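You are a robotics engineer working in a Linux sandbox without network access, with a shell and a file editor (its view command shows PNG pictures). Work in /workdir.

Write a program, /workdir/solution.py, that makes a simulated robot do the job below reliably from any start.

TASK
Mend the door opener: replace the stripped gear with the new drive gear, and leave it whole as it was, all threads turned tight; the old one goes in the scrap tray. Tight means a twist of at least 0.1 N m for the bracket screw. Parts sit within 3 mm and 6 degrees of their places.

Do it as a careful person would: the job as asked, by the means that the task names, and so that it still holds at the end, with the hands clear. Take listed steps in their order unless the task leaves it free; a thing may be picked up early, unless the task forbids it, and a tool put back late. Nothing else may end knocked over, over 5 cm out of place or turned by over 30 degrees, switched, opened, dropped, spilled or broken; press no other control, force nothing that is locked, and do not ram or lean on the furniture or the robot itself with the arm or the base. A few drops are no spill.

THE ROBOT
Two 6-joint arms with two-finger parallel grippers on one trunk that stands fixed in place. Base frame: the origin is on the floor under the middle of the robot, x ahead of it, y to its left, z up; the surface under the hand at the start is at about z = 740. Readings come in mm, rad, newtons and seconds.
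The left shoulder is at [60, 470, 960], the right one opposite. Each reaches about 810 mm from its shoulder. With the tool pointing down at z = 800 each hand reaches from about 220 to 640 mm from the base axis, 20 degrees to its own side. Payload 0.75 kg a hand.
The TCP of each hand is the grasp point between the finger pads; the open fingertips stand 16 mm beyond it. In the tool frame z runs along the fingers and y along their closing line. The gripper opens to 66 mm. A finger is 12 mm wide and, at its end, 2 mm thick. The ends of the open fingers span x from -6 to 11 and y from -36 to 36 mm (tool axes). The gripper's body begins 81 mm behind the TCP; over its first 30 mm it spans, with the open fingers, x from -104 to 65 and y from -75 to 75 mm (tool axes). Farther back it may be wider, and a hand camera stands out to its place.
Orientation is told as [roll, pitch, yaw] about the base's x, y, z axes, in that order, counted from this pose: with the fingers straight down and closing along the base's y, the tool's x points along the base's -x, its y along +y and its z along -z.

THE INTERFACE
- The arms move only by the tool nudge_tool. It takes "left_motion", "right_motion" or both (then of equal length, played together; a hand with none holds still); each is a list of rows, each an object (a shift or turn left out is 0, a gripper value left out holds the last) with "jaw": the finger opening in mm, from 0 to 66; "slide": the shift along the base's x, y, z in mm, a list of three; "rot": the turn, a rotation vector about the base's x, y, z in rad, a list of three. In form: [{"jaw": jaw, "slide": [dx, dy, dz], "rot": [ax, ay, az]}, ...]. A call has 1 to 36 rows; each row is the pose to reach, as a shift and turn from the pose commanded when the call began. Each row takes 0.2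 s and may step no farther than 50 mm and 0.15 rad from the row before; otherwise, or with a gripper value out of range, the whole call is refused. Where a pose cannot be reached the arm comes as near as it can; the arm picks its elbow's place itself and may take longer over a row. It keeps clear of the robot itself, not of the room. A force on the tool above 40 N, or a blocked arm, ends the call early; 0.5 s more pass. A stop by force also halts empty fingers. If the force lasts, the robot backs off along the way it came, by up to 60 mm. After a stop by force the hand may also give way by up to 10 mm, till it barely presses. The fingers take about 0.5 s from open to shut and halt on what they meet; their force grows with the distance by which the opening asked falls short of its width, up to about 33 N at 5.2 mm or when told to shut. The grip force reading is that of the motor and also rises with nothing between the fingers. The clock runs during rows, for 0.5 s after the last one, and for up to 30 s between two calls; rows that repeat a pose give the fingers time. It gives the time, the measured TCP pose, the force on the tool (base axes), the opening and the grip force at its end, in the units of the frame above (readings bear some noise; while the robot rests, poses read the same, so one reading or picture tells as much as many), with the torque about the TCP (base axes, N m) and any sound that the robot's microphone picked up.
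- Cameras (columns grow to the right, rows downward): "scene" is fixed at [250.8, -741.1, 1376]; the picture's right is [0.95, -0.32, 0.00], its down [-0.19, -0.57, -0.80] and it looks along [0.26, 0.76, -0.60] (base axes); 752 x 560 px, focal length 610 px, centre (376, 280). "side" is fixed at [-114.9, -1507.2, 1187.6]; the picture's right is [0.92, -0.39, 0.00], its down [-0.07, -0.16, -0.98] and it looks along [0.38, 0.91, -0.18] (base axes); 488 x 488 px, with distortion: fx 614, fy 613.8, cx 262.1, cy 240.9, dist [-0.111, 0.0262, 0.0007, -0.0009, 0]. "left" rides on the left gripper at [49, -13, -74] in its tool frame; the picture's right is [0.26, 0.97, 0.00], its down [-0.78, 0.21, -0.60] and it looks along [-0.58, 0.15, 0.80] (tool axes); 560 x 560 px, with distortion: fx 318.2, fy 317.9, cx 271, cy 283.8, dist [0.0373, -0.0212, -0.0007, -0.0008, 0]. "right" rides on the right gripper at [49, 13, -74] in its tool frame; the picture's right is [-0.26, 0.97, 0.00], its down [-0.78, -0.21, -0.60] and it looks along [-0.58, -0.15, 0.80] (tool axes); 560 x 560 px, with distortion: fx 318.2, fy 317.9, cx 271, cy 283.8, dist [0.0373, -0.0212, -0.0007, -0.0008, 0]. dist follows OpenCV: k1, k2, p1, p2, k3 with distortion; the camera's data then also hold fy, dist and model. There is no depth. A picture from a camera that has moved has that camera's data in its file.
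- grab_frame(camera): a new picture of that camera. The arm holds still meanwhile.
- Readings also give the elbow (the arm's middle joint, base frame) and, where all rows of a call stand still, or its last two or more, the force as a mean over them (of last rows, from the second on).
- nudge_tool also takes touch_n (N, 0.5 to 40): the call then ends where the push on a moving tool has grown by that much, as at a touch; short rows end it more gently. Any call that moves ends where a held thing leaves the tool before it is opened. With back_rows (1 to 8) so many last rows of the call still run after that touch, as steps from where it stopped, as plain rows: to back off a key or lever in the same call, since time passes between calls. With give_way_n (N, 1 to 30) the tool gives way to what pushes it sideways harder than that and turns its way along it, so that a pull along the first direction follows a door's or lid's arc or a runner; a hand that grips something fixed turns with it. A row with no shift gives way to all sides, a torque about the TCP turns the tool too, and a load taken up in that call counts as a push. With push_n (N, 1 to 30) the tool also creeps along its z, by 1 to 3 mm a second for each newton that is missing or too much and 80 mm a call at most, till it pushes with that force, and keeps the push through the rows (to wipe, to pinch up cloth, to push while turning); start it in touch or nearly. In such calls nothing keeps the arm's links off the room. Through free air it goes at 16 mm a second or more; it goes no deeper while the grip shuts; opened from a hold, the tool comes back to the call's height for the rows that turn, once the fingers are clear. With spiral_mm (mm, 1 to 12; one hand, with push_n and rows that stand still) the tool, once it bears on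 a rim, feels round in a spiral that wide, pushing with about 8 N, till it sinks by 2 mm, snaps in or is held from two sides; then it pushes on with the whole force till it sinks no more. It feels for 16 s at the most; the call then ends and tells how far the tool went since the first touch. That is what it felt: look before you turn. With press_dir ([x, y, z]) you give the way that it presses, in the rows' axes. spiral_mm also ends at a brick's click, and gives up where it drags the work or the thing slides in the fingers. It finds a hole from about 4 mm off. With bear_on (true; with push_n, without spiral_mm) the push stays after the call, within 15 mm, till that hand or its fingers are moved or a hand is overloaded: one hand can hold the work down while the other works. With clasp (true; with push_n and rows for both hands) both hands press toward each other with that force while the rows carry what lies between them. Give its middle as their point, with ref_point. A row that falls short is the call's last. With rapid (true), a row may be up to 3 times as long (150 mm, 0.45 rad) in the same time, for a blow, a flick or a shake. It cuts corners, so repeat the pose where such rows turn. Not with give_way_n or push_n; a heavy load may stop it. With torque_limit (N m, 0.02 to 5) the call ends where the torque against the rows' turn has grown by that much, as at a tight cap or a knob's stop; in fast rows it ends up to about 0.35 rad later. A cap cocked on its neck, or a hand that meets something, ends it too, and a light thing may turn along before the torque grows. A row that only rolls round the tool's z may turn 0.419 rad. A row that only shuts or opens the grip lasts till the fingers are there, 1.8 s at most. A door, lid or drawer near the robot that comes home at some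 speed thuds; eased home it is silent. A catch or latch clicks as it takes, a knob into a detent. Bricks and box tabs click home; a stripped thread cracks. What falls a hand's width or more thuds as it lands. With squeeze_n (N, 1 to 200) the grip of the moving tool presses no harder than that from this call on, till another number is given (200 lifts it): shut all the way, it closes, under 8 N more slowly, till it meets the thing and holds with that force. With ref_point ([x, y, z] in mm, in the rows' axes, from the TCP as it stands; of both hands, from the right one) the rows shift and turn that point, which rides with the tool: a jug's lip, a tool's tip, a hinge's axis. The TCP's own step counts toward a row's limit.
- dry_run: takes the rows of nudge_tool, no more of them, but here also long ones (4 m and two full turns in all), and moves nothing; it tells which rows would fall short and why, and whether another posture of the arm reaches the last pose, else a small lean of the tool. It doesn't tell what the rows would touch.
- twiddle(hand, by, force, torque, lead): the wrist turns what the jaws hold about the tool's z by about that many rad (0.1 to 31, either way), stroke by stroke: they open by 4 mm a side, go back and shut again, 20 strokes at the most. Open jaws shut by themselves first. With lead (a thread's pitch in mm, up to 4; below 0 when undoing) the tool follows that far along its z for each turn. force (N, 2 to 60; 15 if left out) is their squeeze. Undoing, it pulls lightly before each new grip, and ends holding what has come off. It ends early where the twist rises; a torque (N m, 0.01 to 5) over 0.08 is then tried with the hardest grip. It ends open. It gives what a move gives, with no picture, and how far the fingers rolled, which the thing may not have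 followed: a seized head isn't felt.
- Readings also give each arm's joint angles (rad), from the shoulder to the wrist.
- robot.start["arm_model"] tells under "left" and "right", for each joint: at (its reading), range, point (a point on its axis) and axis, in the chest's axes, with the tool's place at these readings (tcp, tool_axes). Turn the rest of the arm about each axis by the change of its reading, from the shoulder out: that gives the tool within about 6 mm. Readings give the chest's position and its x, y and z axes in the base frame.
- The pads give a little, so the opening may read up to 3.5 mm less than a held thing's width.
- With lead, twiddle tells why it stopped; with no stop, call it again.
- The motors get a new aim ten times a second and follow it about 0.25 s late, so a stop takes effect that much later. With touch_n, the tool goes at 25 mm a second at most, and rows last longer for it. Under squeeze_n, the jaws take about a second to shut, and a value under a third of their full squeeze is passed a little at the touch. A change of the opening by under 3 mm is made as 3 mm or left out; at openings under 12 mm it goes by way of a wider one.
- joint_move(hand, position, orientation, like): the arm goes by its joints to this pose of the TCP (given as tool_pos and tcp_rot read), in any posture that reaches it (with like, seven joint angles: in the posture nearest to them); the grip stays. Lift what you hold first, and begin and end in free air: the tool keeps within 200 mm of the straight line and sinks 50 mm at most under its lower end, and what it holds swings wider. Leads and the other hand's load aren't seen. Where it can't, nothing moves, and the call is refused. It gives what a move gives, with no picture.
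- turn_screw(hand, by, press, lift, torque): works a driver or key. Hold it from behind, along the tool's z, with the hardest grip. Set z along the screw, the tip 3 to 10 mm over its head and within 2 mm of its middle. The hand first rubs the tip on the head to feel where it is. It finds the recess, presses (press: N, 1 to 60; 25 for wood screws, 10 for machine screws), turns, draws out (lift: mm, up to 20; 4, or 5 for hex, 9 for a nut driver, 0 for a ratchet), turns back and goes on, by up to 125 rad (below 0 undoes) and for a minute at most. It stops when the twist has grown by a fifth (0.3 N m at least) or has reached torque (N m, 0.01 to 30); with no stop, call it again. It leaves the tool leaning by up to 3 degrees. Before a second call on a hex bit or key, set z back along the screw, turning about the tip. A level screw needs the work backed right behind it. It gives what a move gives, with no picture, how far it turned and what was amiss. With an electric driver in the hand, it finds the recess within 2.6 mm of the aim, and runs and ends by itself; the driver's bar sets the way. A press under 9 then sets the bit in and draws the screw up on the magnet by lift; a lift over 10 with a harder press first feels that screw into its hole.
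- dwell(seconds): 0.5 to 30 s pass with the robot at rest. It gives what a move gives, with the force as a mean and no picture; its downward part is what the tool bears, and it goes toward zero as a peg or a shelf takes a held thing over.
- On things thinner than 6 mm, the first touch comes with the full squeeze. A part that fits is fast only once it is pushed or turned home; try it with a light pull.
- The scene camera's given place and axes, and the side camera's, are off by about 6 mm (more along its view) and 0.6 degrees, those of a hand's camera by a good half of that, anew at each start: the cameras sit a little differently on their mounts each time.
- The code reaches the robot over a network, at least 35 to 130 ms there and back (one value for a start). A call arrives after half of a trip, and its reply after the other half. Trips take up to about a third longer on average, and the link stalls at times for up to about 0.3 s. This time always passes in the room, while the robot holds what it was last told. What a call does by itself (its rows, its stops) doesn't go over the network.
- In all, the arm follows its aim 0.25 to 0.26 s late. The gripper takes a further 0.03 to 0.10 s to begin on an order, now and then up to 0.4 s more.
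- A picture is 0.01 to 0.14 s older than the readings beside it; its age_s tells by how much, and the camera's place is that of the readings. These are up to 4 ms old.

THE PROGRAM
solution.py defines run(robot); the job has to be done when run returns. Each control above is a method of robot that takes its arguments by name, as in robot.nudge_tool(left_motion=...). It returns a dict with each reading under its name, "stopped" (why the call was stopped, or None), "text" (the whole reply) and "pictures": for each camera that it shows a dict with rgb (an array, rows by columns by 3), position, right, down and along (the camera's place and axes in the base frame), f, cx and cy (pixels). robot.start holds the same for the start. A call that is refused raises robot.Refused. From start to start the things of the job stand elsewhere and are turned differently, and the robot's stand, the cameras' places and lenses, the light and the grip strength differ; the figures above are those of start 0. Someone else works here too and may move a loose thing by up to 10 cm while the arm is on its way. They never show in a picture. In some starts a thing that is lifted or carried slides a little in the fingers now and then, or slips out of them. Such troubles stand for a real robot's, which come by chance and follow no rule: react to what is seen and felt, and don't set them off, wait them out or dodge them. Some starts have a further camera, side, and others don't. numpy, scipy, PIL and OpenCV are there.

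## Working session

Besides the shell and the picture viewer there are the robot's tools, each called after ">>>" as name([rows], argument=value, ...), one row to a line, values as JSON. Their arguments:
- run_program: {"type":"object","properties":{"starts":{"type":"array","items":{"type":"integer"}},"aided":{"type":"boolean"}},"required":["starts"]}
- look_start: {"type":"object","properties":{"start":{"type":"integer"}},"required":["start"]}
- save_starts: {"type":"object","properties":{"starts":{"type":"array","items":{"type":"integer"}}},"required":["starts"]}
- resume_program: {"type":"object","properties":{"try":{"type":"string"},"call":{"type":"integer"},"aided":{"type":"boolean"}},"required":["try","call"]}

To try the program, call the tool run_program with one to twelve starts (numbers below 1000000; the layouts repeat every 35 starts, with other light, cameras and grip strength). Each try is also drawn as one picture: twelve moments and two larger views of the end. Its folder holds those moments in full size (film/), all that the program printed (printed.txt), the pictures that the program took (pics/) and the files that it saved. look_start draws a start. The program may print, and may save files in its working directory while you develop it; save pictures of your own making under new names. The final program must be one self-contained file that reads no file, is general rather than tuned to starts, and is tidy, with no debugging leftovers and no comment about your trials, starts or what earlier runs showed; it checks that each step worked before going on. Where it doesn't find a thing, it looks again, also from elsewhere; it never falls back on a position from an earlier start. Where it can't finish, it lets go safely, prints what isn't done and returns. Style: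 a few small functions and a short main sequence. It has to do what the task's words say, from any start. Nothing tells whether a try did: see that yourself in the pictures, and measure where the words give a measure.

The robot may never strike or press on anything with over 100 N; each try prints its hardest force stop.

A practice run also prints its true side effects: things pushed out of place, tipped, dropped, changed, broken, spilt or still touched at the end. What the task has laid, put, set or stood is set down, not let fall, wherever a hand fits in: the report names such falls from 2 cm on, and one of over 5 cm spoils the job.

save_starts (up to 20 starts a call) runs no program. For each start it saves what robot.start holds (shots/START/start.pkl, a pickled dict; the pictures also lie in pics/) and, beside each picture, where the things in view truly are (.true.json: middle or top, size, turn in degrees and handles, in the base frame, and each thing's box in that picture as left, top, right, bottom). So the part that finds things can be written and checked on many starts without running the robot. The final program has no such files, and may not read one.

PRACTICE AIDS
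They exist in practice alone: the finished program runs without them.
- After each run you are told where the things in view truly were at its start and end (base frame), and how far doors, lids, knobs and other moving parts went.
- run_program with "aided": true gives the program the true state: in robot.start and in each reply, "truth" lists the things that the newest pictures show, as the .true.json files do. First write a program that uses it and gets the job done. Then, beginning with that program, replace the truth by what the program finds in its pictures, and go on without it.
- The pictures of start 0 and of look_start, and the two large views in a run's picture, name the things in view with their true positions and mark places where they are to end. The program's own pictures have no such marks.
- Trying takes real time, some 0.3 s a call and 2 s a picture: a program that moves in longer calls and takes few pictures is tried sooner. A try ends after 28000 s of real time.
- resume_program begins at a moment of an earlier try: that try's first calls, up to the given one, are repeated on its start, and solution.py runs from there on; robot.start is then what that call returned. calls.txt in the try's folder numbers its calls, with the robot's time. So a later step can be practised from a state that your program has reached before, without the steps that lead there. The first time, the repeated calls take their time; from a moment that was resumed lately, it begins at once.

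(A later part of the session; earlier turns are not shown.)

```bash
cd /workdir/dev; cat p/a_vision.py p/b_things.py
```

```text
"""Replace the stripped drive gear of the door opener.

Lengths are in mm, angles in rad, poses are 4 x 4 matrices in the base frame.
"""
import copy
import itertools

import cv2
import numpy as np
from numpy.linalg import inv, norm
from scipy.spatial.transform import Rotation

TABLE = 740
UP = np.array([0., 0, 1])
DOWN = np.diag([-1., 1., -1.])


class Failed(Exception):
    """A step did not work."""


class Missed(Failed):
    """An attempt went wrong in a way that another one may mend."""


class Stuck(Missed):
    """A part does not come off the shaft."""


# ---------------------------------------------------------------- poses

def turn(v):
    return Rotation.from_rotvec(v).as_matrix()


def turn_of(R):
    return Rotation.from_matrix(R).as_rotvec()


def pose(p=(0, 0, 0), R=np.eye(3)):
    T = np.eye(4)
    T[:3, :3], T[:3, 3] = R, p
    return T


def apply(T, P):
    return np.asarray(P, float) @ T[:3, :3].T + T[:3, 3]


def gap_to(A, B):
    """The shift and turn that take pose A to pose B."""
    return np.r_[B[:3, 3] - A[:3, 3], turn_of(B[:3, :3] @ A[:3, :3].T)]


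def moved(T, d):
    return pose(T[:3, 3] + d[:3], turn(d[3:]) @ T[:3, :3])


def raised(T, dz):
    return pose(UP * dz) @ T


def heading(v):
    return np.arctan2(v[1], v[0])


def lean(T):
    return np.arccos(min(abs(T[2, 2]), 1))


def level(p, yaw=0.):
    return pose(p, turn(UP * yaw))


def flat(T):
    return level(T[:3, 3], heading(T[:, 0]))


def spun(T, yaw):
    """The pose T turned about its own axis to face that way."""
    return T @ level((0, 0, 0), heading(T[:3, :2].T @ [np.cos(yaw), np.sin(yaw), 0]))


def pointing(yaw, tilt=0.):
    """Axes of a hand that points down, tilted toward the heading yaw."""
    return turn(UP * yaw) @ turn([0, -tilt, 0]) @ DOWN


def first(option):
    return option[0]


def spread(*sigma):
    return np.diag(np.square(np.array(sigma, float)))


# ---------------------------------------------------------------- pictures

MAP = np.stack(np.meshgrid(np.arange(150, 800, 2.), np.arange(-700, 700, 2.)), -1)


class View:
    """A picture (red, green, blue, and how far it is from dark grey) with the pose of its camera."""

    def __init__(self, picture, T=None):
        rgb = np.asarray(picture['rgb'], np.float32)
        self.rgb = np.dstack([rgb, 1.5 * rgb.max(2) - rgb.min(2)])
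        self.img = cv2.GaussianBlur(self.rgb, (0, 0), .8)
        self.f = np.array([picture['f'], picture.get('fy', picture['f'])])
        self.c = np.array([picture['cx'], picture['cy']]) - .5
        self.dist = np.array(picture.get('dist', np.zeros(5)), float)
        axes = turn(turn_of(np.array([picture['right'], picture['down'], picture['along']]).T))
        self.T = pose(picture['position'], axes) if T is None else T
        self.hidden = np.zeros(self.rgb.shape[:2], np.uint8)

    def coarser(self, p, grain):
        """This view with pixels of at least grain mm at the point p."""
        size = min(round(len(self.rgb) * norm(p - self.T[:3, 3]) / self.f[0] / grain), len(self.rgb))
        view, k = copy.copy(self), size / len(self.rgb)
        view.rgb, view.hidden = (cv2.resize(a, None, fx=k, fy=k, interpolation=cv2.INTER_AREA)
                                 for a in (self.rgb, self.hidden))
        view.img, view.f, view.c = cv2.GaussianBlur(view.rgb, (0, 0), 1.), self.f * k, (self.c + .5) * k - .5
        return view

    def project(self, P):
        q = (P - self.T[:3, 3]) @ self.T[:3, :3]
        x, y = np.moveaxis(q[..., :2] / np.maximum(q[..., 2:], 1.), -1, 0)
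        k1, k2, p1, p2, _ = self.dist
        r = np.minimum(x * x + y * y, 2.)
        g = 1 + k1 * r + k2 * r * r
        return self.c + self.f * np.stack([x * g + 2 * p1 * x * y + p2 * (r + 2 * x * x),
                                           y * g + 2 * p2 * x * y + p1 * (r + 2 * y * y)], -1)

    def ray(self, u):
        K = np.array([[self.f[0], 0, self.c[0]], [0, self.f[1], self.c[1]], [0, 0, 1]])
        d = self.T[:3, :3] @ np.r_[cv2.undistortPoints(np.array([[u]], float), K, self.dist).ravel(), 1]
        return d / norm(d)

    def colour(self, u):
        m = np.asarray(u, np.float32)
        return cv2.remap(self.img, m[..., 0], m[..., 1], cv2.INTER_LINEAR, borderMode=cv2.BORDER_REPLICATE)

    def shows(self, u):
        h, w = self.hidden.shape
        x, y = np.clip(u[..., 0], 0, w - 1).astype(int), np.clip(u[..., 1], 0, h - 1).astype(int)
        return (x > 2) & (x < w - 3) & (y > 2) & (y < h - 3) & (self.hidden[y, x] == 0)

    def without(self, P):
        """This view with all that lies behind the points P left out."""
        view, hull = copy.copy(self), cv2.convexHull(np.clip(self.project(P), -3000, 3000).astype(np.int32))
        view.hidden = cv2.polylines(cv2.fillConvexPoly(self.hidden.copy(), hull, 1), [hull], True, 1, 9)
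        return view

    def plan(self, z):
        """Red, green and blue on the map's cells at the height z; zero where nothing is seen."""
        u = self.project(np.dstack([MAP, np.full(MAP.shape[:2], z)]))
        return np.moveaxis(self.colour(u)[..., :3] * self.shows(u)[..., None], -1, 0)

    def patches(self, colour, z, size, bridge=6):
        """Level poses of the patches of a colour that measure about size at the height z."""
        mask = cv2.morphologyEx(colour(*self.plan(z)).astype(np.uint8), cv2.MORPH_OPEN, np.ones((3, 3)))
        mask = cv2.morphologyEx(mask, cv2.MORPH_CLOSE, np.ones((bridge // 2, bridge // 2)))
        for contour in cv2.findContours(mask, cv2.RETR_EXTERNAL, cv2.CHAIN_APPROX_SIMPLE)[0]:
            middle, sides, angle = cv2.minAreaRect(MAP[contour[:, 0, 1], contour[:, 0, 0]].astype(np.float32))
            ratio = np.sort(sides) / np.sort(size)
            if ratio.min() > .55 and ratio.max() < 1.9:
                yield level([*middle, z], np.radians(angle + 90 * (sides[0] > sides[1])))


def red(r, g, b):
    return r > 2.1 * g + 5


def blue(r, g, b):
    return b > 1.25 * r + 8


def yellow(r, g, b):
    return (g > .76 * r) & (b < .55 * g) & (r > 80)


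def brown(r, g, b):
    return (r > 1.15 * g) & (r < 1.9 * g) & (g > 1.1 * b) & (r > 35)


def white(r, g, b):
    return (b > .55 * r) & (b > 1.7 * np.median(b[brown(r, g, b)]))


def grey(r, g, b):
    return (r < 1.25 * b) & (b < 1.25 * r) & ~white(r, g, b)


# ---------------------------------------------------------------- outlines
# One row for each sample of an edge: point, tangent, outward direction, the colour that the inside
# has more of, and the height of the wall below the edge.

BLUE, RED, WOOD, PALE = np.array([[-1, 0, 1, 0], [1, -1, 0, 0], [.8, .4, -.7, 0], [.7, .5, -.4, 0]])
WHITE, LIGHT, DARK = np.array([[0, .3, .7, 0], [.33, .33, .33, 0], [0, 0, 0, -1]])


def line(a, b, out, cue, wall=0., step=5.):
    a, b = np.array(a, float), np.array(b, float)
    n = max(2, int(norm(b - a) / step))
    return np.hstack([a + np.outer((np.arange(n) + .5) / n, b - a),
                      np.tile(np.r_[(b - a) / norm(b - a), out, cue, wall], (n, 1))])


def ring(r, z, cue, wall=0., n=24, at=(0, 0)):
    a = np.arange(n) * 2 * np.pi / n
    out = np.stack([np.cos(a), np.sin(a), 0 * a], 1)
    return np.hstack([out * r + [*at, z], np.cross(UP, out), out, np.tile(np.r_[cue, wall], (n, 1))])


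def turned(*profile):
    """Points on a round body, from pairs of radius and height."""
    return np.vstack([ring(r, z, LIGHT, n=12)[:, :3] for r, z in profile])


def oblong(x, y, z, cue, wall=0., corner=0., step=5.):
    return np.vstack([line((s * x, corner - y, z), (s * x, y - corner, z), (s, 0, 0), cue, wall, step) for s in (-1, 1)]
                     + [line((corner - x, s * y, z), (x - corner, s * y, z), (0, s, 0), cue, wall, step) for s in (-1, 1)])


def toothed(root, tip, count, z, cue, wall):
    a = (np.arange(count)[:, None] + [-.375, -.15, .15, .375]).ravel() * 2 * np.pi / count
    P = np.c_[np.c_[np.cos(a), np.sin(a)] * np.tile([root, tip, tip, root], count)[:, None], np.full(len(a), z)]
    return np.vstack([line(p, q, np.cross(q - p, UP) / norm(q - p), cue, wall) for p, q in zip(P, np.roll(P, -1, 0))])


def placed(E, T):
    return np.hstack([apply(T, E[:, :3]), E[:, 3:6] @ T[:3, :3].T, E[:, 6:9] @ T[:3, :3].T, E[:, 9:]])


def lay(view, E, T):
    """The points of the outline E that bound it in this view, their pixels and outward normals."""
    P = E[:, :3].copy()
    P[:, 2] -= E[:, 13] * (np.sum((apply(inv(T), view.T[:3, 3]) - P) * E[:, 6:9], 1) > 0)
    u, along, out = (view.project(apply(T, P + d)) for d in (0, E[:, 3:6] * .1, E[:, 6:9] * .1))
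    n = (along - u)[:, ::-1] * [1, -1]
    return P, u, n * (np.sign(np.sum(n * (out - u), 1)) / (norm(n, axis=1) + 1e-9))[:, None]


def match(view, E, u, n, reach, least):
    """How far along its normal each sample meets a fitting edge, and how clear that is."""
    d = np.arange(-reach - 2, reach + 2.01, .5)
    probe = u[:, None] + d[:, None] * n[:, None]
    side = (n[:, ::-1] * [1, -1])[:, None]
    c = sum(np.einsum('ndk,nk->nd', view.colour(probe + k * side), E[:, 9:13]) for k in (-1.5, 0, 1.5)) / 3
    s = (c[:, :-6] - c[:, 6:]) * view.shows(probe[:, 3:-3])
    a, b, c, d = s[:, :-2], s[:, 1:-1], s[:, 2:], d[4:-4]
    peak = (b >= a) & (b >= c) & (a > 0) & (c > 0) & (b > least)
    best = np.arange(len(s)), np.argmax(peak * b * np.exp(-.35 * (d / reach) ** 2), 1)
    a, b, c = a[best], b[best], c[best]
    return d[best[1]] + .25 * (a - c) / np.minimum(a - 2 * b + c, -1e-6), peak[best] * np.minimum(b / (3 * least), 1)


def fit(view, E, expected, pivot, doubt, guess=None, reaches=(10, 7, 5, 3, 2, 2), least=7):
    """Fit an outline's pose to a view. Gives the pose, the share that matches, and the doubt left."""
    T = expected if guess is None else guess
    local, prior = apply(inv(expected), pivot), inv(doubt)
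    for reach in reaches:
        P, u, n = lay(view, E, T)
        seen = view.shows(u)
        if seen.sum() < max(6, .15 * len(E)):
            return expected, 0., doubt
        P, u, n = P[seen], u[seen], n[seen]
        off, w = match(view, E[seen], u, n, reach, least)
        goal = u + off[:, None] * n
        for scale in (reach / 2, reach / 3, reach / 4):
            X, c = apply(T, P), apply(T, local)
            u = view.project(X)
            r = np.sum((goal - u) * n, 1)
            g = np.stack([np.sum((view.project(X + e * .1) - u) * n, 1) * 10 for e in np.eye(3)], 1)
            J, W = np.hstack([g, np.cross(X - c, g)]), .5 * w / (1 + (r / max(scale, .6)) ** 2) ** 2
            H = J.T @ (J * W[:, None]) + prior
            d = np.linalg.solve(H, J.T @ (W * r) - prior @ np.r_[c - pivot, gap_to(expected, T)[3:]])
            T = pose(c + d[:3], turn(d[3:])) @ pose(-c) @ T
    return T, np.average((w > 0) & (abs(r) < 1.2), weights=1 / (((n @ n.T) ** 8).sum(1) + 10)), inv(H)


def sweep(view, E, T, span, step=3, count=3):
    """The likeliest poses among those that T gives when it is swung about the camera."""
    _, u, n = lay(view, E, T)
    seen = view.shows(u)
    if seen.sum() < 6:
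        return [T]
    g = np.arange(-span, span + 1, step)
    shifts = np.stack(np.meshgrid(g, g), -1).reshape(-1, 1, 2)
    at = u + shifts
    s = np.einsum('snk,nk->sn', view.colour(at - 4 * n) - view.colour(at + 4 * n), E[:, 9:13])
    score = (np.clip(s, -15, 40) * view.shows(at) / (((n @ n.T) ** 8 * seen).sum(1) + 10)).sum(1)
    middle, eye, poses = u[seen].mean(0), view.T[:3, 3], []
    for _ in range(count):
        best = shifts[np.argmax(score), 0]
        score[norm(shifts[:, 0] - best, axis=1) < 9] = -np.inf
        poses.append(pose(eye, turn(np.cross(view.ray(middle), view.ray(middle + best)))) @ pose(-eye) @ T)
    return poses


def best_fit(fits):
    return max(fits, key=lambda f: f[1], default=(None, 0.))


# ---------------------------------------------------------------- the things
# Each frame has its origin in the middle of the thing's underside; the opener's lies under its shaft.

PLATE = np.vstack([
    line((-60.3, -90, 18), (-60.3, 200, 18), (-1, 0, 0), BLUE, 2),
    line((-60, -90.1, 18), (105, -90.1, 18), (0, -1, 0), BLUE, 2, 4),
    line((-60, 200.9, 18), (105, 200.9, 18), (0, 1, 0), BLUE, 2, 4),
    line((105.1, -90, 48.7), (105.1, 120, 48.7), (1, 0, 0), BLUE),
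    line((-75.5, -105, 13), (-75.5, 216, 13), (-1, 0, 0), WOOD, 0, 6),
    line((-75, -105.4, 13), (119, -105.4, 13), (0, -1, 0), WOOD, 0, 6),
    line((-75, 216.3, 13), (119, 216.3, 13), (0, 1, 0), WOOD, 0, 6)])
BRACKET = oblong(20, 72, 3.5, BLUE, 3.5, step=2)
BRACKET = BRACKET[abs(BRACKET[:, 1]) > 43]
POSTS = np.vstack([ring(3, 71, -LIGHT, n=12, at=(0, y)) for y in (-58, 58)])
SCREWS = {'left': (0, 58, 77.5), 'right': (0, -58, 77.5)}
HEAD = ring(5.4, 0, -BLUE, n=16)
FITTINGS = np.vstack([ring(13, 85, -BLUE), *(placed(HEAD, pose(p)) for p in SCREWS.values())])
HOLE = ring(4.5, 0, -LIGHT, n=16)
PINCH = np.array([2., 0, 10])
HOLSTER = pose((0, -60, 5))


class Thing:
    """What a thing looks like, how it is held, and where it is."""
    grain, bridge, turns, phases, sure, shown, play = .1, 6, 2, (0,), .6, .5, .14
    detail, standoff, T, held, misses, fell = None, 15, None, None, 0, False

    def __init__(self, name, size, edges, colour, mark, **more):
        self.name, self.edges, self.colour, self.mark = name, edges, colour, np.array(mark)
        x, y, z = np.array(size) / [2, 2, 1]
        self.patch, self.height, self.boxes, self.round = size[:2], z, [(-x, -y, 0, x, y, z)], x == y
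        self.hull = turned((x, 0), (x, z / 2), (x / 2, z)) if self.round else list(itertools.product((-x, x), (-y, y), (0, z)))
        self.bulk = np.array([(a * x, b * y, 0) for a in (-1, 0, 1) for b in (-1, -.5, 0, .5, 1)
                              if not self.round or a * a + b * b < 1.3])
        self.__dict__.update(more)

    def fit(self, view, T, shift, tilt, reaches=(10, 7, 5, 3, 2, 2), axes=np.eye(3), height=0):
        """The pose near T that fits best, and how well. Shift and tilt are the doubts along and about the axes."""
        edges, grain = self.detail if self.detail and max(shift) < 5 else (self.edges, self.grain)
        view, axes = view.coarser(T[:3, 3], grain), np.kron(np.eye(2), axes)
        doubt = axes @ spread(*shift, *tilt, .1) @ axes.T
        found, good, _ = best_fit(fit(view, edges, T @ level((0, 0, 0), phase), apply(T, UP * height), doubt,
                                      reaches=reaches) for phase in self.phases)
        if self.round:
            found = found @ level((0, 0, 0), -heading((inv(T) @ found)[:, 0]))
        return found, good * min(1, view.shows(lay(view, edges, found)[1]).mean() / self.shown)

    def guesses(self, view, z):
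        """Poses at the height z that the patches of the thing's colour suggest."""
        for patch in view.patches(self.colour, z + self.mark[2], self.patch, self.bridge):
            for yaw in np.linspace(0, 2 * np.pi, 1 if self.round else self.turns, endpoint=False):
                T = patch @ level((0, 0, 0), yaw) @ pose(-self.mark)
                yield T if self.round else level(sweep(view, self.edges, T, 21, count=1)[0][:3, 3], heading(T[:, 0]))

    def search(self, view, z=TABLE, near=None, radius=np.inf):
        """The best fit of the thing, upright at the height z."""
        guesses = [T for T in self.guesses(view, z) if near is None or norm((T - near)[:2, 3]) < radius]
        if near is not None:
            guesses = [T for T in guesses if self.round or T[:2, 0] @ near[:2, 0] > 0]
            guesses += [pose((x, y, 0)) @ near for x, y in ((0, 0), (18, 18), (18, -18), (-18, 18), (-18, -18))]
        return best_fit(self.fit(view, T, (20, 20, 6), (.02, .02)) for T in guesses)

    def aslant(self, view, near):
        """The best fit of the thing, tilted any way, about the level pose near."""
        tilts = [np.zeros(3), *.4 * ring(1, 0, LIGHT, n=8)[:, :3]]
        T, _ = best_fit(self.fit(view, near @ pose(R=turn(tilt)), (8, 8, 12), (.15, .15)) for tilt in tilts)
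        return self.fit(view, T, (4, 4, 8), (.15, .15))

    def grips(self):
        """Poses of the hand in the frame of the thing: tilted more and more about the closing line."""
        ways = [(0, 1)] if self.round else [(side * np.pi / 2, sign) for side in (-1, 1) for sign in (-1, 1)]
        return [pose(UP * self.pinch, pointing(yaw, sign * tilt)) @ pose(-PINCH)
                for yaw, sign in ways for tilt in np.arange(0, .6 if self.round else .36, .07)]


def make_things():
    bore = ring(6.3, 30, -LIGHT, n=12)
    gear = dict(mark=(0, 0, 12), grain=1.5, seat=34, pinch=22, width=28.4,
                detail=(np.vstack([bore, ring(28.2, 13.5, -LIGHT, n=32)]), .6))
    holes = [ring(3.2, 70, -LIGHT, n=8, at=(0, y)) for y in (5, 55)]
    return dict(
        opener=Thing('opener', (40, 144, 0), np.vstack([PLATE, placed(BRACKET, pose(UP * 72))]), blue, (0, 0, 77),
                     bridge=70, sure=.5,
                     boxes=[(-76, -106, 0, 119, 217, 20), (98, -90, 0, 108, 200, 50), (0, 85, 0, 90, 200, 92),
                            (-55, 95, 0, -5, 195, 55), (-22, -72, 0, 22, 72, 82), (-25, -25, 0, 25, 25, 119)]),
        cap=Thing('shaft cap', (25, 25, 17), ring(11.45, 17, RED, 17), red, (0, 0, 12),
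                  grain=.5, seat=102, pinch=11, width=22.4),
        sprocket=Thing('sprocket', (48, 48, 17), toothed(20, 25.7, 12, 4, DARK, 4), grey, (0, 0, 3),
                       grain=.6, phases=(0, .13, .26, .39), seat=85, pinch=12.5, width=22.4),
        bracket=Thing('bracket', (40, 144, 14), BRACKET, blue, (0, 0, 5),
                      grain=.4, bridge=30, play=.02, seat=72, pinch=4, width=39.8),
        old=Thing('stripped gear', (71, 71, 30), ring(34, 13, WOOD, 13, 48), yellow, **gear),
        new=Thing('new gear', (71, 71, 30), np.vstack([bore, ring(34, 13, WHITE, 13, 48)]), white, **gear),
        tray=Thing('scrap tray', (110, 130, 28), oblong(55, 65, 28, RED, 28, 14), red, (0, 0, 20), grain=1.5, turns=1,
                   shown=.4, standoff=130),
        block=Thing('screwdriver block', (70, 162, 70), np.vstack([oblong(35, 81, 70, PALE, 0, 3), *holes]), yellow,
                    (0, -60, 197), patch=(34, 34), turns=24, grain=1, sure=.7, shown=.9),
        driver=Thing('screwdriver', (44, 44, 207), None, yellow, (0, 0, 195), width=24, play=.1,
                     bulk=np.outer(np.arange(0, 200, 20), UP), hull=turned((10, 97), (16, 110), (16, 135))))
```

```bash
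cd /workdir/dev; cat p/c_arm.py p/d_bench.py
```

```text
# ---------------------------------------------------------------- the arms

TIPS = np.array([3.5, 0, 16])
FINGERS = np.array([(2, 28, 8, 9), (2, -28, 8, 9), (2, 0, 8, 9), (0, 38, -30, 22), (0, -38, -30, 22)], float)
BODY = np.array([(0, 50, -85, 28), (0, -50, -85, 28), (47, 0, -84, 25), (-80, 0, -105, 28), (-45, 0, -110, 28),
                 (0, 0, -135, 45), (0, 0, -195, 42)], float)


def finger_outline(gap):
    parts = []
    for s in (-1, 1):
        near, far = np.array([8.9, s * (gap / 2 + 1.3), 16]), np.array([-1.2, s * gap / 2, 16])
        back, flank = np.array([-14.7, s * 4.1, -40]), np.array([4., s * 9.05, -20])
        parts += [line(far + [1, 0, 0], far + [9, 0, 0], (0, -s, 0), -LIGHT, 0, .5),
                  line(far + .05 * back, far + .9 * back, (0, -s, 0), -LIGHT, 0, 2.5),
                  line(near + .1 * flank, near + .8 * flank, (1, 0, .5), -LIGHT, 0, 1.6)]
    return np.vstack(parts)


def finger_bulk(gap, side):
    corners = np.array([(-1.2, 0, 16), (8.9, 0, 16), (8.9, 1.5, 16), (-27, 7, -55), (17, 7, -55), (18, 24, -30),
                        (-20, 40, -45)])
    return (corners + [0, gap / 2, 0]) * [1, side, 1]


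class Arm:
    """An arm's model, that model's errors as learnt from pictures, and the arm's moves."""
    JOINTS = [0, 1, 3, 4, 5, 6]
    FRICTION = np.array([.003, .015, .003, .002, .002, .002])
    REACH, LOWEST = 592, 1.2

    def __init__(self, bench, name):
        self.bench, self.name, self.side = bench, name, 1 if name == 'left' else -1
        model, chest = bench.now['arm_model'][name], np.array(bench.now['chest position'])
        self.zero, axes, points = (np.array(model[key])[self.JOINTS] for key in ('at', 'axis', 'point'))
        self.axes, self.points = axes / norm(axes, axis=1)[:, None], points + chest
        self.rest = pose(model['tcp'] + chest, turn(turn_of(np.transpose(model['tool_axes']))))
        self.shoulder = self.points[1]
        self.picture = bench.now['pictures'][name]
        self.mount = inv(self.reading()) @ View(self.picture).T
        self.bias, self.doubt = np.zeros(9), spread(.02, .04, .04, .06, .05, .02, 10, 10, 4)
        self.sag, self.seen_at = np.array([0, .018, .006, 0, 0, 0]), self.joints()
        self.aim, self.load = None, None
        self.home = pose((300, 400 * self.side, 1060), pointing(0))

    def get(self, key):
        return np.array(self.bench.now[f'{self.name}_{key}'])

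    def joints(self):
        return self.get('joint angles')[self.JOINTS]

    def wrist(self):
        return self.joints()[5] * np.sign(self.axes[5] @ self.rest[:3, 2])

    def reading(self):
        return pose(self.get('tool_pos'), Rotation.from_euler('xyz', self.get('tcp_rot')).as_matrix() @ DOWN)

    def forward(self, q):
        """The model's tool pose and Jacobian at the joint angles q."""
        T, axes, points = np.eye(4), [], []
        for axis, point, R in zip(self.axes, self.points, turn(self.axes * (q - self.zero)[:, None])):
            axes.append(T[:3, :3] @ axis)
            points.append(apply(T, point))
            T = T @ pose(point - R @ point, R)
        T = T @ self.rest
        return T, np.vstack([np.cross(axes, T[:3, 3] - points).T, np.transpose(axes)])

    def reading_at(self, q):
        return self.forward(q)[0] @ inv(self.forward(self.joints())[0]) @ self.reading()

    @staticmethod
    def without(J, joint, gap):
        """The turns of the other joints that close the gap; the tool's lean gives way."""
        weight = np.array([1, 1, 1, 30, 30, 30.])
        return np.linalg.lstsq(np.delete(J, joint, 1) * weight[:, None], gap * weight, rcond=None)[0]

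    def joints_at(self, reading, q):
        T = reading @ inv(self.reading()) @ self.forward(self.joints())[0]
        for _ in range(60):
            now, J = self.forward(q)
            d = np.linalg.solve(J, gap_to(now, T))
            if q[2] + d[2] < .1:
                d = np.insert(self.without(J, 2, gap_to(now, T) - J[:, 2] * (.1 - q[2])), 2, .1 - q[2])
            q = q + d / max(1., abs(d).max() / .3)
            if abs(d).max() < 1e-5:
                break
        return q

    def true(self, q=None):
        """Where the tool really is at the joint readings q."""
        return pose(self.bias[6:]) @ self.reading_at((self.joints() if q is None else q) + self.bias[:6])

    def solve(self, T, q, shoulder=None):
        """Joint readings near q for the true pose T, if need be with the shoulder's angle given."""
        q = self.joints_at(pose(-self.bias[6:]) @ T, q + self.bias[:6]) - self.bias[:6]
        if shoulder is not None or q[1] > self.LOWEST:
            q[1] = shoulder or self.LOWEST
            for _ in range(4):
                q += np.insert(self.without(self.forward(q + self.bias[:6])[1], 1, gap_to(self.true(q), T)), 1, 0)
        return q

    # seeing

    def calibrate(self, least):
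        """Correct the camera's mount from the outline of the fingers."""
        view, E = View(self.bench.picture(self.name), self.mount), finger_outline(self.get('finger_gap'))
        T, good, _ = best_fit(fit(view, E, np.eye(4), PINCH, spread(5, 5, 5, .005, .005, .005), pose(p), (7, 5, 3, 2, 2), 4)
                              for p in itertools.product(range(-10, 11, 4), repeat=3))
        say('calibrate', self.name, T[:3, 3], good)  #D
        if good > least:
            self.mount = inv(T) @ self.mount
        return good > least

    def masked(self, tool, load):
        """The last picture as a view from this pose of the tool, less what the fingers and the load hide."""
        view = View(self.picture, tool @ self.mount)
        for side in (-1, 1):
            view = view.without(apply(tool, finger_bulk(self.get('finger_gap'), side)))
        return view.without(apply(tool @ load.held, load.hull)) if load else view

    def view(self, of_load=False):
        """A new picture. Where it shows the opener, that corrects the arm's model."""
        self.picture, where = self.bench.picture(self.name), self.bench.opener.T
        located = where is not None and self.locate(self.masked(self.true(), self.load), self.bench.landmarks(), where)
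        view = self.masked(self.true(), None if of_load else self.load)
        view.located = located
        self.bench.note(self, view)  #D
        return view

    def locate(self, view, E, where):
        q, tool = self.joints(), self.true()
        drift = .0005 + abs(q - self.seen_at)[[0, 1, 2, 2, 2, 5]] * [.012, .012, .012, .012, .012, .0024]
        doubt = self.doubt + spread(*drift, .2, .2, .2)
        H = np.hstack([self.forward(q + self.bias[:6])[1], np.eye(6)[:, :3]])
        S = H @ doubt @ H.T + spread(.1, .1, .1, .001, .001, .001)
        guesses = sweep(view, E, where, 60, 3, 4) if np.trace(S[:3, :3]) > 16 else []
        T, good, left = best_fit(fit(view, E, where, tool[:3, 3], S, guess) for guess in guesses + [where])
        target, gain = where @ inv(T) @ tool, doubt @ H.T @ inv(S)
        say('  locate', self.name, gap_to(tool, target)[:3], np.degrees(gap_to(tool, target)[3:]), good, np.sqrt(np.diag(left))[:3])  #D
        if good < min(.42 + .015 * norm((target - tool)[:3, 3]), .75):
            return False
        for _ in range(3):
            self.bias = self.bias + gain @ gap_to(self.true(), target)
        self.doubt, self.seen_at = doubt - gain @ (S - left) @ gain.T, q
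        return True

    # planning

    def stretch(self, T):
        """From the shoulder to the wrist."""
        return T[:3, 3] - 200 * T[:3, 2] - self.shoulder

    def twist(self, T):
        """The hand's yaw, counted from the arm's own heading."""
        return heading(turn(-UP * heading(self.stretch(T))) @ np.cross(T[:3, 1], UP))

    def between(self, A, B, shares):
        """Poses on the straight way from A to B, turning the way that the wrist can."""
        yaw = UP * (self.twist(B) - self.twist(A) + heading(self.stretch(B)) - heading(self.stretch(A)))
        rest = turn_of(turn(-yaw) @ B[:3, :3] @ A[:3, :3].T)
        return [pose(A[:3, 3] * (1 - s) + B[:3, 3] * s, turn(yaw * s) @ turn(rest * s) @ A[:3, :3]) for s in shares]

    def within_reach(self, T, spare=12):
        v = self.stretch(T)
        excess = 1 - np.sqrt((self.REACH - spare) ** 2 - v[2] ** 2) / norm(v[:2])
        return pose(-max(excess, 0) * v * [1, 1, 0]) @ T

    def clearance(self, T, whole=True):
        """How far the forearm and the hand stay from all things; if whole, also the fingers and their load."""
        v = self.stretch(T)
        rise = UP - v * v[2] / (v @ v)
        elbow = v / 2 + rise / norm(rise) * np.sqrt(max(303 ** 2 - v @ v / 4, 0))
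        balls = np.vstack([BODY, FINGERS]) if whole else BODY
        if whole and self.load:
            balls = np.vstack([balls, np.pad(apply(self.load.held, self.load.bulk), ((0, 0), (0, 1)))])
        P = np.vstack([apply(T, balls[:, :3]), self.shoulder + np.linspace(v, elbow, 7)])
        return (self.bench.distance(P, self.load) - np.r_[balls[:, 3], np.full(7, 32)]).min()

    def margins(self, T, whole=True):
        return np.array([self.clearance(T, whole), 3 * (self.REACH - norm(self.stretch(T)))])

    def room(self, T, whole=True):
        return self.margins(T, whole).min()

    def over(self, T, least=30):
        """The lowest pose above T from which the hand can move sideways."""
        return next((raised(T, h) for h in range(least, 220, 5) if self.clearance(raised(T, h)) > 10), raised(T, least))

    def route(self, A, B):
        """The lowest clear way from A to B. It may be as tight as an end is, but only close to that end."""
        def enough(T):
            return np.min([(15, 15), *(room + (.25 * norm((T - P)[:2, 3]), 0) - 1 for P, room in ends)], 0)

        best, ends = (-np.inf, None), [(T, self.margins(T)) for T in (A, B)]
        for z in range(TABLE + 40, 1120, 30):
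            stops = [A, *(self.within_reach(raised(T, z - T[2, 3])) for T in (A, B) if T[2, 3] < z), B]
            room = min((self.margins(T) - enough(T)).min() for P, Q in zip(stops, stops[1:])
                       for T in self.between(P, Q, np.linspace(0, 1, 3 + int(norm(gap_to(P, Q)[:3]) / 20))))
            best = max(best, (room, stops), key=first)
            if room >= 0:
                break
        say('  route', self.name, [T[:3, 3].round() for T in best[1]], 'room', best[0], [r for _, r in ends])  #D
        return best[1][1:]

    # moving

    def sync(self):
        """Command the pose that the arm is in, so that the commanded pose is known."""
        self.aim = self.reading_at(self.joints() - self.sag)
        self.bench.call('joint_move', hand=self.name, position=self.aim[:3, 3].tolist(),
                        orientation=Rotation.from_matrix(self.aim[:3, :3] @ DOWN).as_euler('xyz').tolist(),
                        like=np.insert(self.joints(), 2, 0).tolist())

    def send(self, steps, jaw=None, **options):
        """Play shifts and turns from the commanded pose. Tells whether they ran to their end."""
        grip = {} if jaw is None else {'jaw': jaw}
        rows = [dict(slide=d[:3].tolist(), rot=d[3:].tolist(), **grip) for d in steps]
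        reply = self.bench.call('nudge_tool', **{self.name + '_motion': rows}, **options)
        stopped = reply['stopped'] or 'out of reach' in reply['text']
        self.aim = moved(self.aim, steps[-1])
        if stopped:
            say('STOPPED', stopped, self.true()[:3, 3], self.get('finger_gap'))  #D
            self.sync()
        return not stopped

    def go(self, T, step=25., stiff=False, free=True, bear=0.):
        """Move straight to the true pose T, leading each joint by its sag and friction, and the shoulder by bear."""
        start, now = self.joints(), self.true()
        half = self.between(now, T, [.5])[0]
        n = int(max(1, np.ceil(norm(gap_to(now, T)[:3]) / step), np.ceil(norm(gap_to(now, half)[3:]) / .055)))
        shares = np.r_[.5, 1:n, n - .3, n - .08, n] / n if n > 1 else [1]
        aims, q, way = [], start, np.zeros(6)
        for P in self.between(now, T, shares):
            last, q = q, self.solve(P, q, start[1] if stiff else None)
            way = np.clip(way + (q - last) / .004, -1, 1)
            aims.append(self.reading_at(q - self.sag + self.FRICTION * way + [0, bear, 0, 0, 0, 0]))
        if not self.follow(aims + aims[-1:]):
            return False
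        if free:
            off = self.joints() - self.joints_at(self.aim, self.joints())
            slid = (abs(way) == 1) & ((self.joints() - start) * way > .005)
            seen = np.where(slid, off + self.FRICTION * way, np.clip(self.sag, off - self.FRICTION, off + self.FRICTION))
            self.sag = self.sag + .3 * (seen - self.sag)
        return True

    def follow(self, aims):
        d = gap_to(self.aim, aims[0])
        n = int(max(norm(d[:3]) / 45, norm(d[3:]) / .14)) + 1
        aims = [moved(self.aim, d * k / n) for k in range(1, n)] + aims
        return all(self.send([gap_to(self.aim, A) for A in aims[k:k + 24]]) for k in range(0, len(aims), 24))

    def settle(self, T, tolerance=1., tries=3):
        for _ in range(tries):
            d = gap_to(self.true(), T)
            if norm(d[:3] * [1, 1, .6]) > tolerance or norm(d[3:]) > .025:
                self.go(T, stiff=abs(self.solve(T, self.joints())[1] - self.joints()[1]) < .015)

    def travel(self, T):
        """Go to T round all that is known to stand in the way. The other arm makes room first."""
        for arm in self.bench.arms:
            if arm is not self and arm.true()[1, 3] * arm.side < 350:
                arm.travel_alone(arm.home)
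        self.bench.working = self
        self.travel_alone(T)

    def travel_alone(self, T):
        for stop in self.route(self.true(), T):
            if not self.go(stop, 25 if self.load else 35):
                raise Missed(f'the {self.name} arm was stopped on its way')

    def roll(self, angle, wait=0, sink=0, **options):
        """Wait so many rows, bear down, and turn the hand while the wrist keeps the fingertips in place."""
        steps, wrist = [np.zeros(6)] * wait, apply(self.aim, (0, 0, -200))
        for a in np.linspace(0, angle, int(abs(angle) / .4) + 2):
            T = self.aim @ level((0, 0, 0), a)
            swing = turn(np.cross(apply(T, TIPS) - wrist, apply(self.aim, TIPS) - wrist) / 216 ** 2)
            steps.append(gap_to(self.aim, pose(wrist - UP * sink, swing) @ pose(-wrist) @ T))
        return self.send(steps, **options)

    def jaw(self, gap, rows=2, **options):
        return self.send([np.zeros(6)] * rows, gap, **options)

    def holds(self):
        return self.get('finger_gap') > self.load.width - 6

    def check_grip(self):
        if not self.holds():
            raise Missed(f'the {self.load.name} is not in the hand')

    def land(self, point, goal, clear, depth, tolerance=.5):
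        """Sink by the shoulder alone while the wrist steers a point of the hand over the goal.

        The point stays clear above the goal until it is centred; then it is led to that depth below it.
        """
        for left in range(20, -1, -1):
            q, tool, step = self.joints(), self.true(), np.zeros(6)
            J, miss = self.forward(q + self.bias[:6])[1], goal - apply(tool, point)
            J = J[:3] + np.cross(J[3:].T, tool[:3, :3] @ point).T
            say('    land', -miss)  #D
            centred = bool(not left or norm(miss[:2]) < tolerance and -miss[2] < clear + 1.5)
            step[1] = (miss[2] - depth if centred else np.clip(miss[2] + clear, -4, 0)) / J[2, 1]
            step[3:5] = np.linalg.solve(J[:2, 3:5], miss[:2] - J[:2, 1] * step[1] if centred else .8 * miss[:2])
            aim = self.joints_at(self.aim, q)
            self.follow([self.reading_at(aim + step * share) for share in (.25, .5, .75) * centred + (1, 1, 1)])
            if self.load:
                self.check_grip()
            if centred:
                say('    landed', apply(self.true(), point) - goal, self.get('ft_force'), 20 - left)  #D
                return

    def ease(self, T, way):
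        """Go up (way 1) or down to T in short steps, and rock the load where it binds. Tells whether it got there."""
        rock, left = 2, way * (T - self.true())[2, 3]
        while left > 4.5 and rock < 6 and self.holds():
            self.go(raised(T, -way * max(left - 14, -3)), 5, free=False)
            say('   ease', gap_to(T, self.true())[:3], self.get('ft_force'))  #D
            if way * (T - self.true())[2, 3] > max(left - 4, 4.5):
                rock, y = rock + .7, self.true()[:3, 1]
                self.send([np.r_[rock * (np.cross(y, UP) * np.sin(a) + .4 * y * np.sin(2 * a)),
                                 self.load.play * (UP * np.sin(2 * a) + .3 * y * np.sin(3 * a))]
                           for a in np.linspace(0, 2 * np.pi, 17)[1:]])
                say('    rock', gap_to(T, self.true())[:3], self.get('ft_force'))  #D
            left = way * (T - self.true())[2, 3]
        self.check_grip()
        return left < 4.5

    def seek(self, T):
        """Push the load lightly down to T, and feel round for the way where it bears on a rim."""
        for _ in range(3):
            reply = self.bench.call('nudge_tool', **{self.name + '_motion': [{}, {}]}, push_n=6, spiral_mm=5,
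                                    press_dir=[0, 0, -1])
            say('   seek', gap_to(T, self.true())[:3], self.get('ft_force'), str(reply['stopped'])[29:90], reply.get('heard'))  #D
            self.sync()
            self.check_grip()
            if (self.true() - T)[2, 3] < 4.5:
                return

    def press(self, force):
        """Push down in small steps until the tool bears that force or something snaps home."""
        for _ in range(force):
            if self.get('ft_force')[2] > force or 'snap' in self.bench.heard:
                break
            self.send([np.r_[-3 * UP, 0, 0, 0]])
# ---------------------------------------------------------------- the bench

PLATFORM = 180, 838


class Bench:
    """The robot, the things before it, and the bare table as far as it has been seen."""

    def __init__(self, robot):
        self.robot, self.now, self.things = robot, robot.start, make_things()
        self.__dict__.update(self.things)
        self.left, self.right = self.arms = Arm(self, 'left'), Arm(self, 'right')
        self.working, self.heard, self.table = self.right, '', np.zeros(MAP.shape[:2], bool)

    def call(self, name, **arguments):
        reply = getattr(self.robot, name)(**arguments)
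        if 'left_tool_pos' in reply:
            self.now, self.heard = reply, f"{self.heard} {reply.get('heard', '')}".strip()
        return reply

    def picture(self, camera):
        self.call('dwell', seconds=.5)
        return self.call('grab_frame', camera=camera)['pictures'][camera]

    def distance(self, P, *ignored):
        """How far the points P are from the nearest thing, or from the robot's own platform."""
        least = norm(np.maximum(P[:, ::2] - PLATFORM, 0), axis=1)
        for thing in self.things.values():
            if thing.T is not None and thing not in ignored:
                p = ((P - thing.T[:3, 3]) @ thing.T[:3, :3])[:, None]
                low, high = np.hsplit(np.array(thing.boxes), 2)
                d = np.maximum(low - p, p - high)
                least = np.minimum(least, (norm(np.maximum(d, 0), axis=2) + np.minimum(d.max(2), 0)).min(1))
        return least

    def nearest(self, T):
        return min(self.arms, key=lambda arm: norm(T[:3, 3] - arm.shoulder))

    def holder(self):
        return next((arm for arm in self.arms if arm.load), None)

    def on_shaft(self, T):
        return norm((T - self.opener.T)[:2, 3]) < 8 and T[2, 3] > TABLE + 25

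    def seat(self, part):
        return raised(self.opener.T, part.seat)

    def landmarks(self):
        """The opener's outline: with the bracket while that is on, and its fittings while the screwdriver is out."""
        if any(arm.load is self.driver for arm in self.arms):
            return np.vstack([self.opener.edges, FITTINGS])
        return self.opener.edges if self.bracket.T is not None and self.on_shaft(self.bracket.T) else np.vstack([PLATE, POSTS])

    def scene(self):
        view = View(self.picture('scene'))
        self.note(None, view)  #D
        return view

    def lookouts(self, thing):
        """Pictures from ever more places, those nearest to the thing's last place first."""
        yield self.scene()
        places = [(arm, pose((330, y * arm.side, 1050), pointing(0, tilt)))
                  for y in (130, 400, 260) for arm in self.arms for tilt in (0, .45)]
        if thing.T is not None:
            places.sort(key=lambda place: abs(place[1][1, 3] - thing.T[1, 3]))
        for arm, T in places:
            arm.travel(T)
            yield arm.view()
            yield self.scene()

    def past_opener(self, view):
        """The view less all that the opener hides."""
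        for box in self.opener.boxes if self.opener.T is not None else ():
            view = view.without(apply(self.opener.T, list(itertools.product(*zip(box[:3], box[3:])))))
        return view

    def find(self, thing, views=(), heights=(0,)):
        """Find a thing that stands at one of these heights over the table, in these views or else in new ones."""
        for view in itertools.chain(views, self.lookouts(thing)):
            self.map_table(view)
            tries = [(self.past_opener(view), TABLE), *((view, TABLE + z) for z in heights)]
            T, good, z = best_fit((*thing.search(seen, z), z) for seen, z in tries)
            say('find', thing.name, None if T is None else T[:3, 3], good)  #D
            if good > thing.sure:
                thing.T = raised(flat(T), z - T[2, 3])
                return
        raise Failed(f'the {thing.name} was not found')

    def map_table(self, view):
        self.table |= cv2.morphologyEx(brown(*view.plan(TABLE)).astype(np.uint8), cv2.MORPH_CLOSE, np.ones((7, 7))) > 0


def orient(bench, arm):
    """Fit an arm's model to the opener from high above it. Gives that view."""
    arm.doubt = arm.doubt + spread(*[.005] * 6, 2, 2, 2)
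    for shift in ((-50, 0, 290), (-90, 40, 290), (-30, -40, 290), (-70, 0, 290)):
        arm.travel(arm.within_reach(pose(apply(bench.opener.T, shift) + [0, 30 * arm.side, 0], pointing(0))))
        view = arm.view()
        if view.located:
            return view
    raise Failed(f'the {arm.name} hand does not see the opener')


def survey(bench):
    """Find all things, and fit each arm's model to the opener."""
    views = [View(bench.now['pictures']['scene'])]
    for arm in bench.arms:
        arm.sync()
        arm.go(pose([*arm.true()[:2, 3], arm.home[2, 3]], pointing(0)), 35)
        for x, y, least in ((0, 0, .9), (80, 0, .85), (40, 70, .8), (40, -70, .7)):
            arm.go(pose((x, y, 0)) @ arm.home, 35)
            if arm.calibrate(least):
                break
        else:
            raise Failed(f'the {arm.name} camera does not see its fingers')
    views.append(bench.scene())
    bench.find(bench.opener, views)
    for part in (bench.cap, bench.sprocket, bench.bracket, bench.old):
        part.T = bench.seat(part)
    for arm in bench.arms:
        views.insert(0, orient(bench, arm))
    for view in views:
        bench.map_table(view)
    for thing in (bench.block, bench.tray, bench.new):
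        bench.find(thing, views)
    bench.driver.T = bench.block.T @ HOLSTER
```

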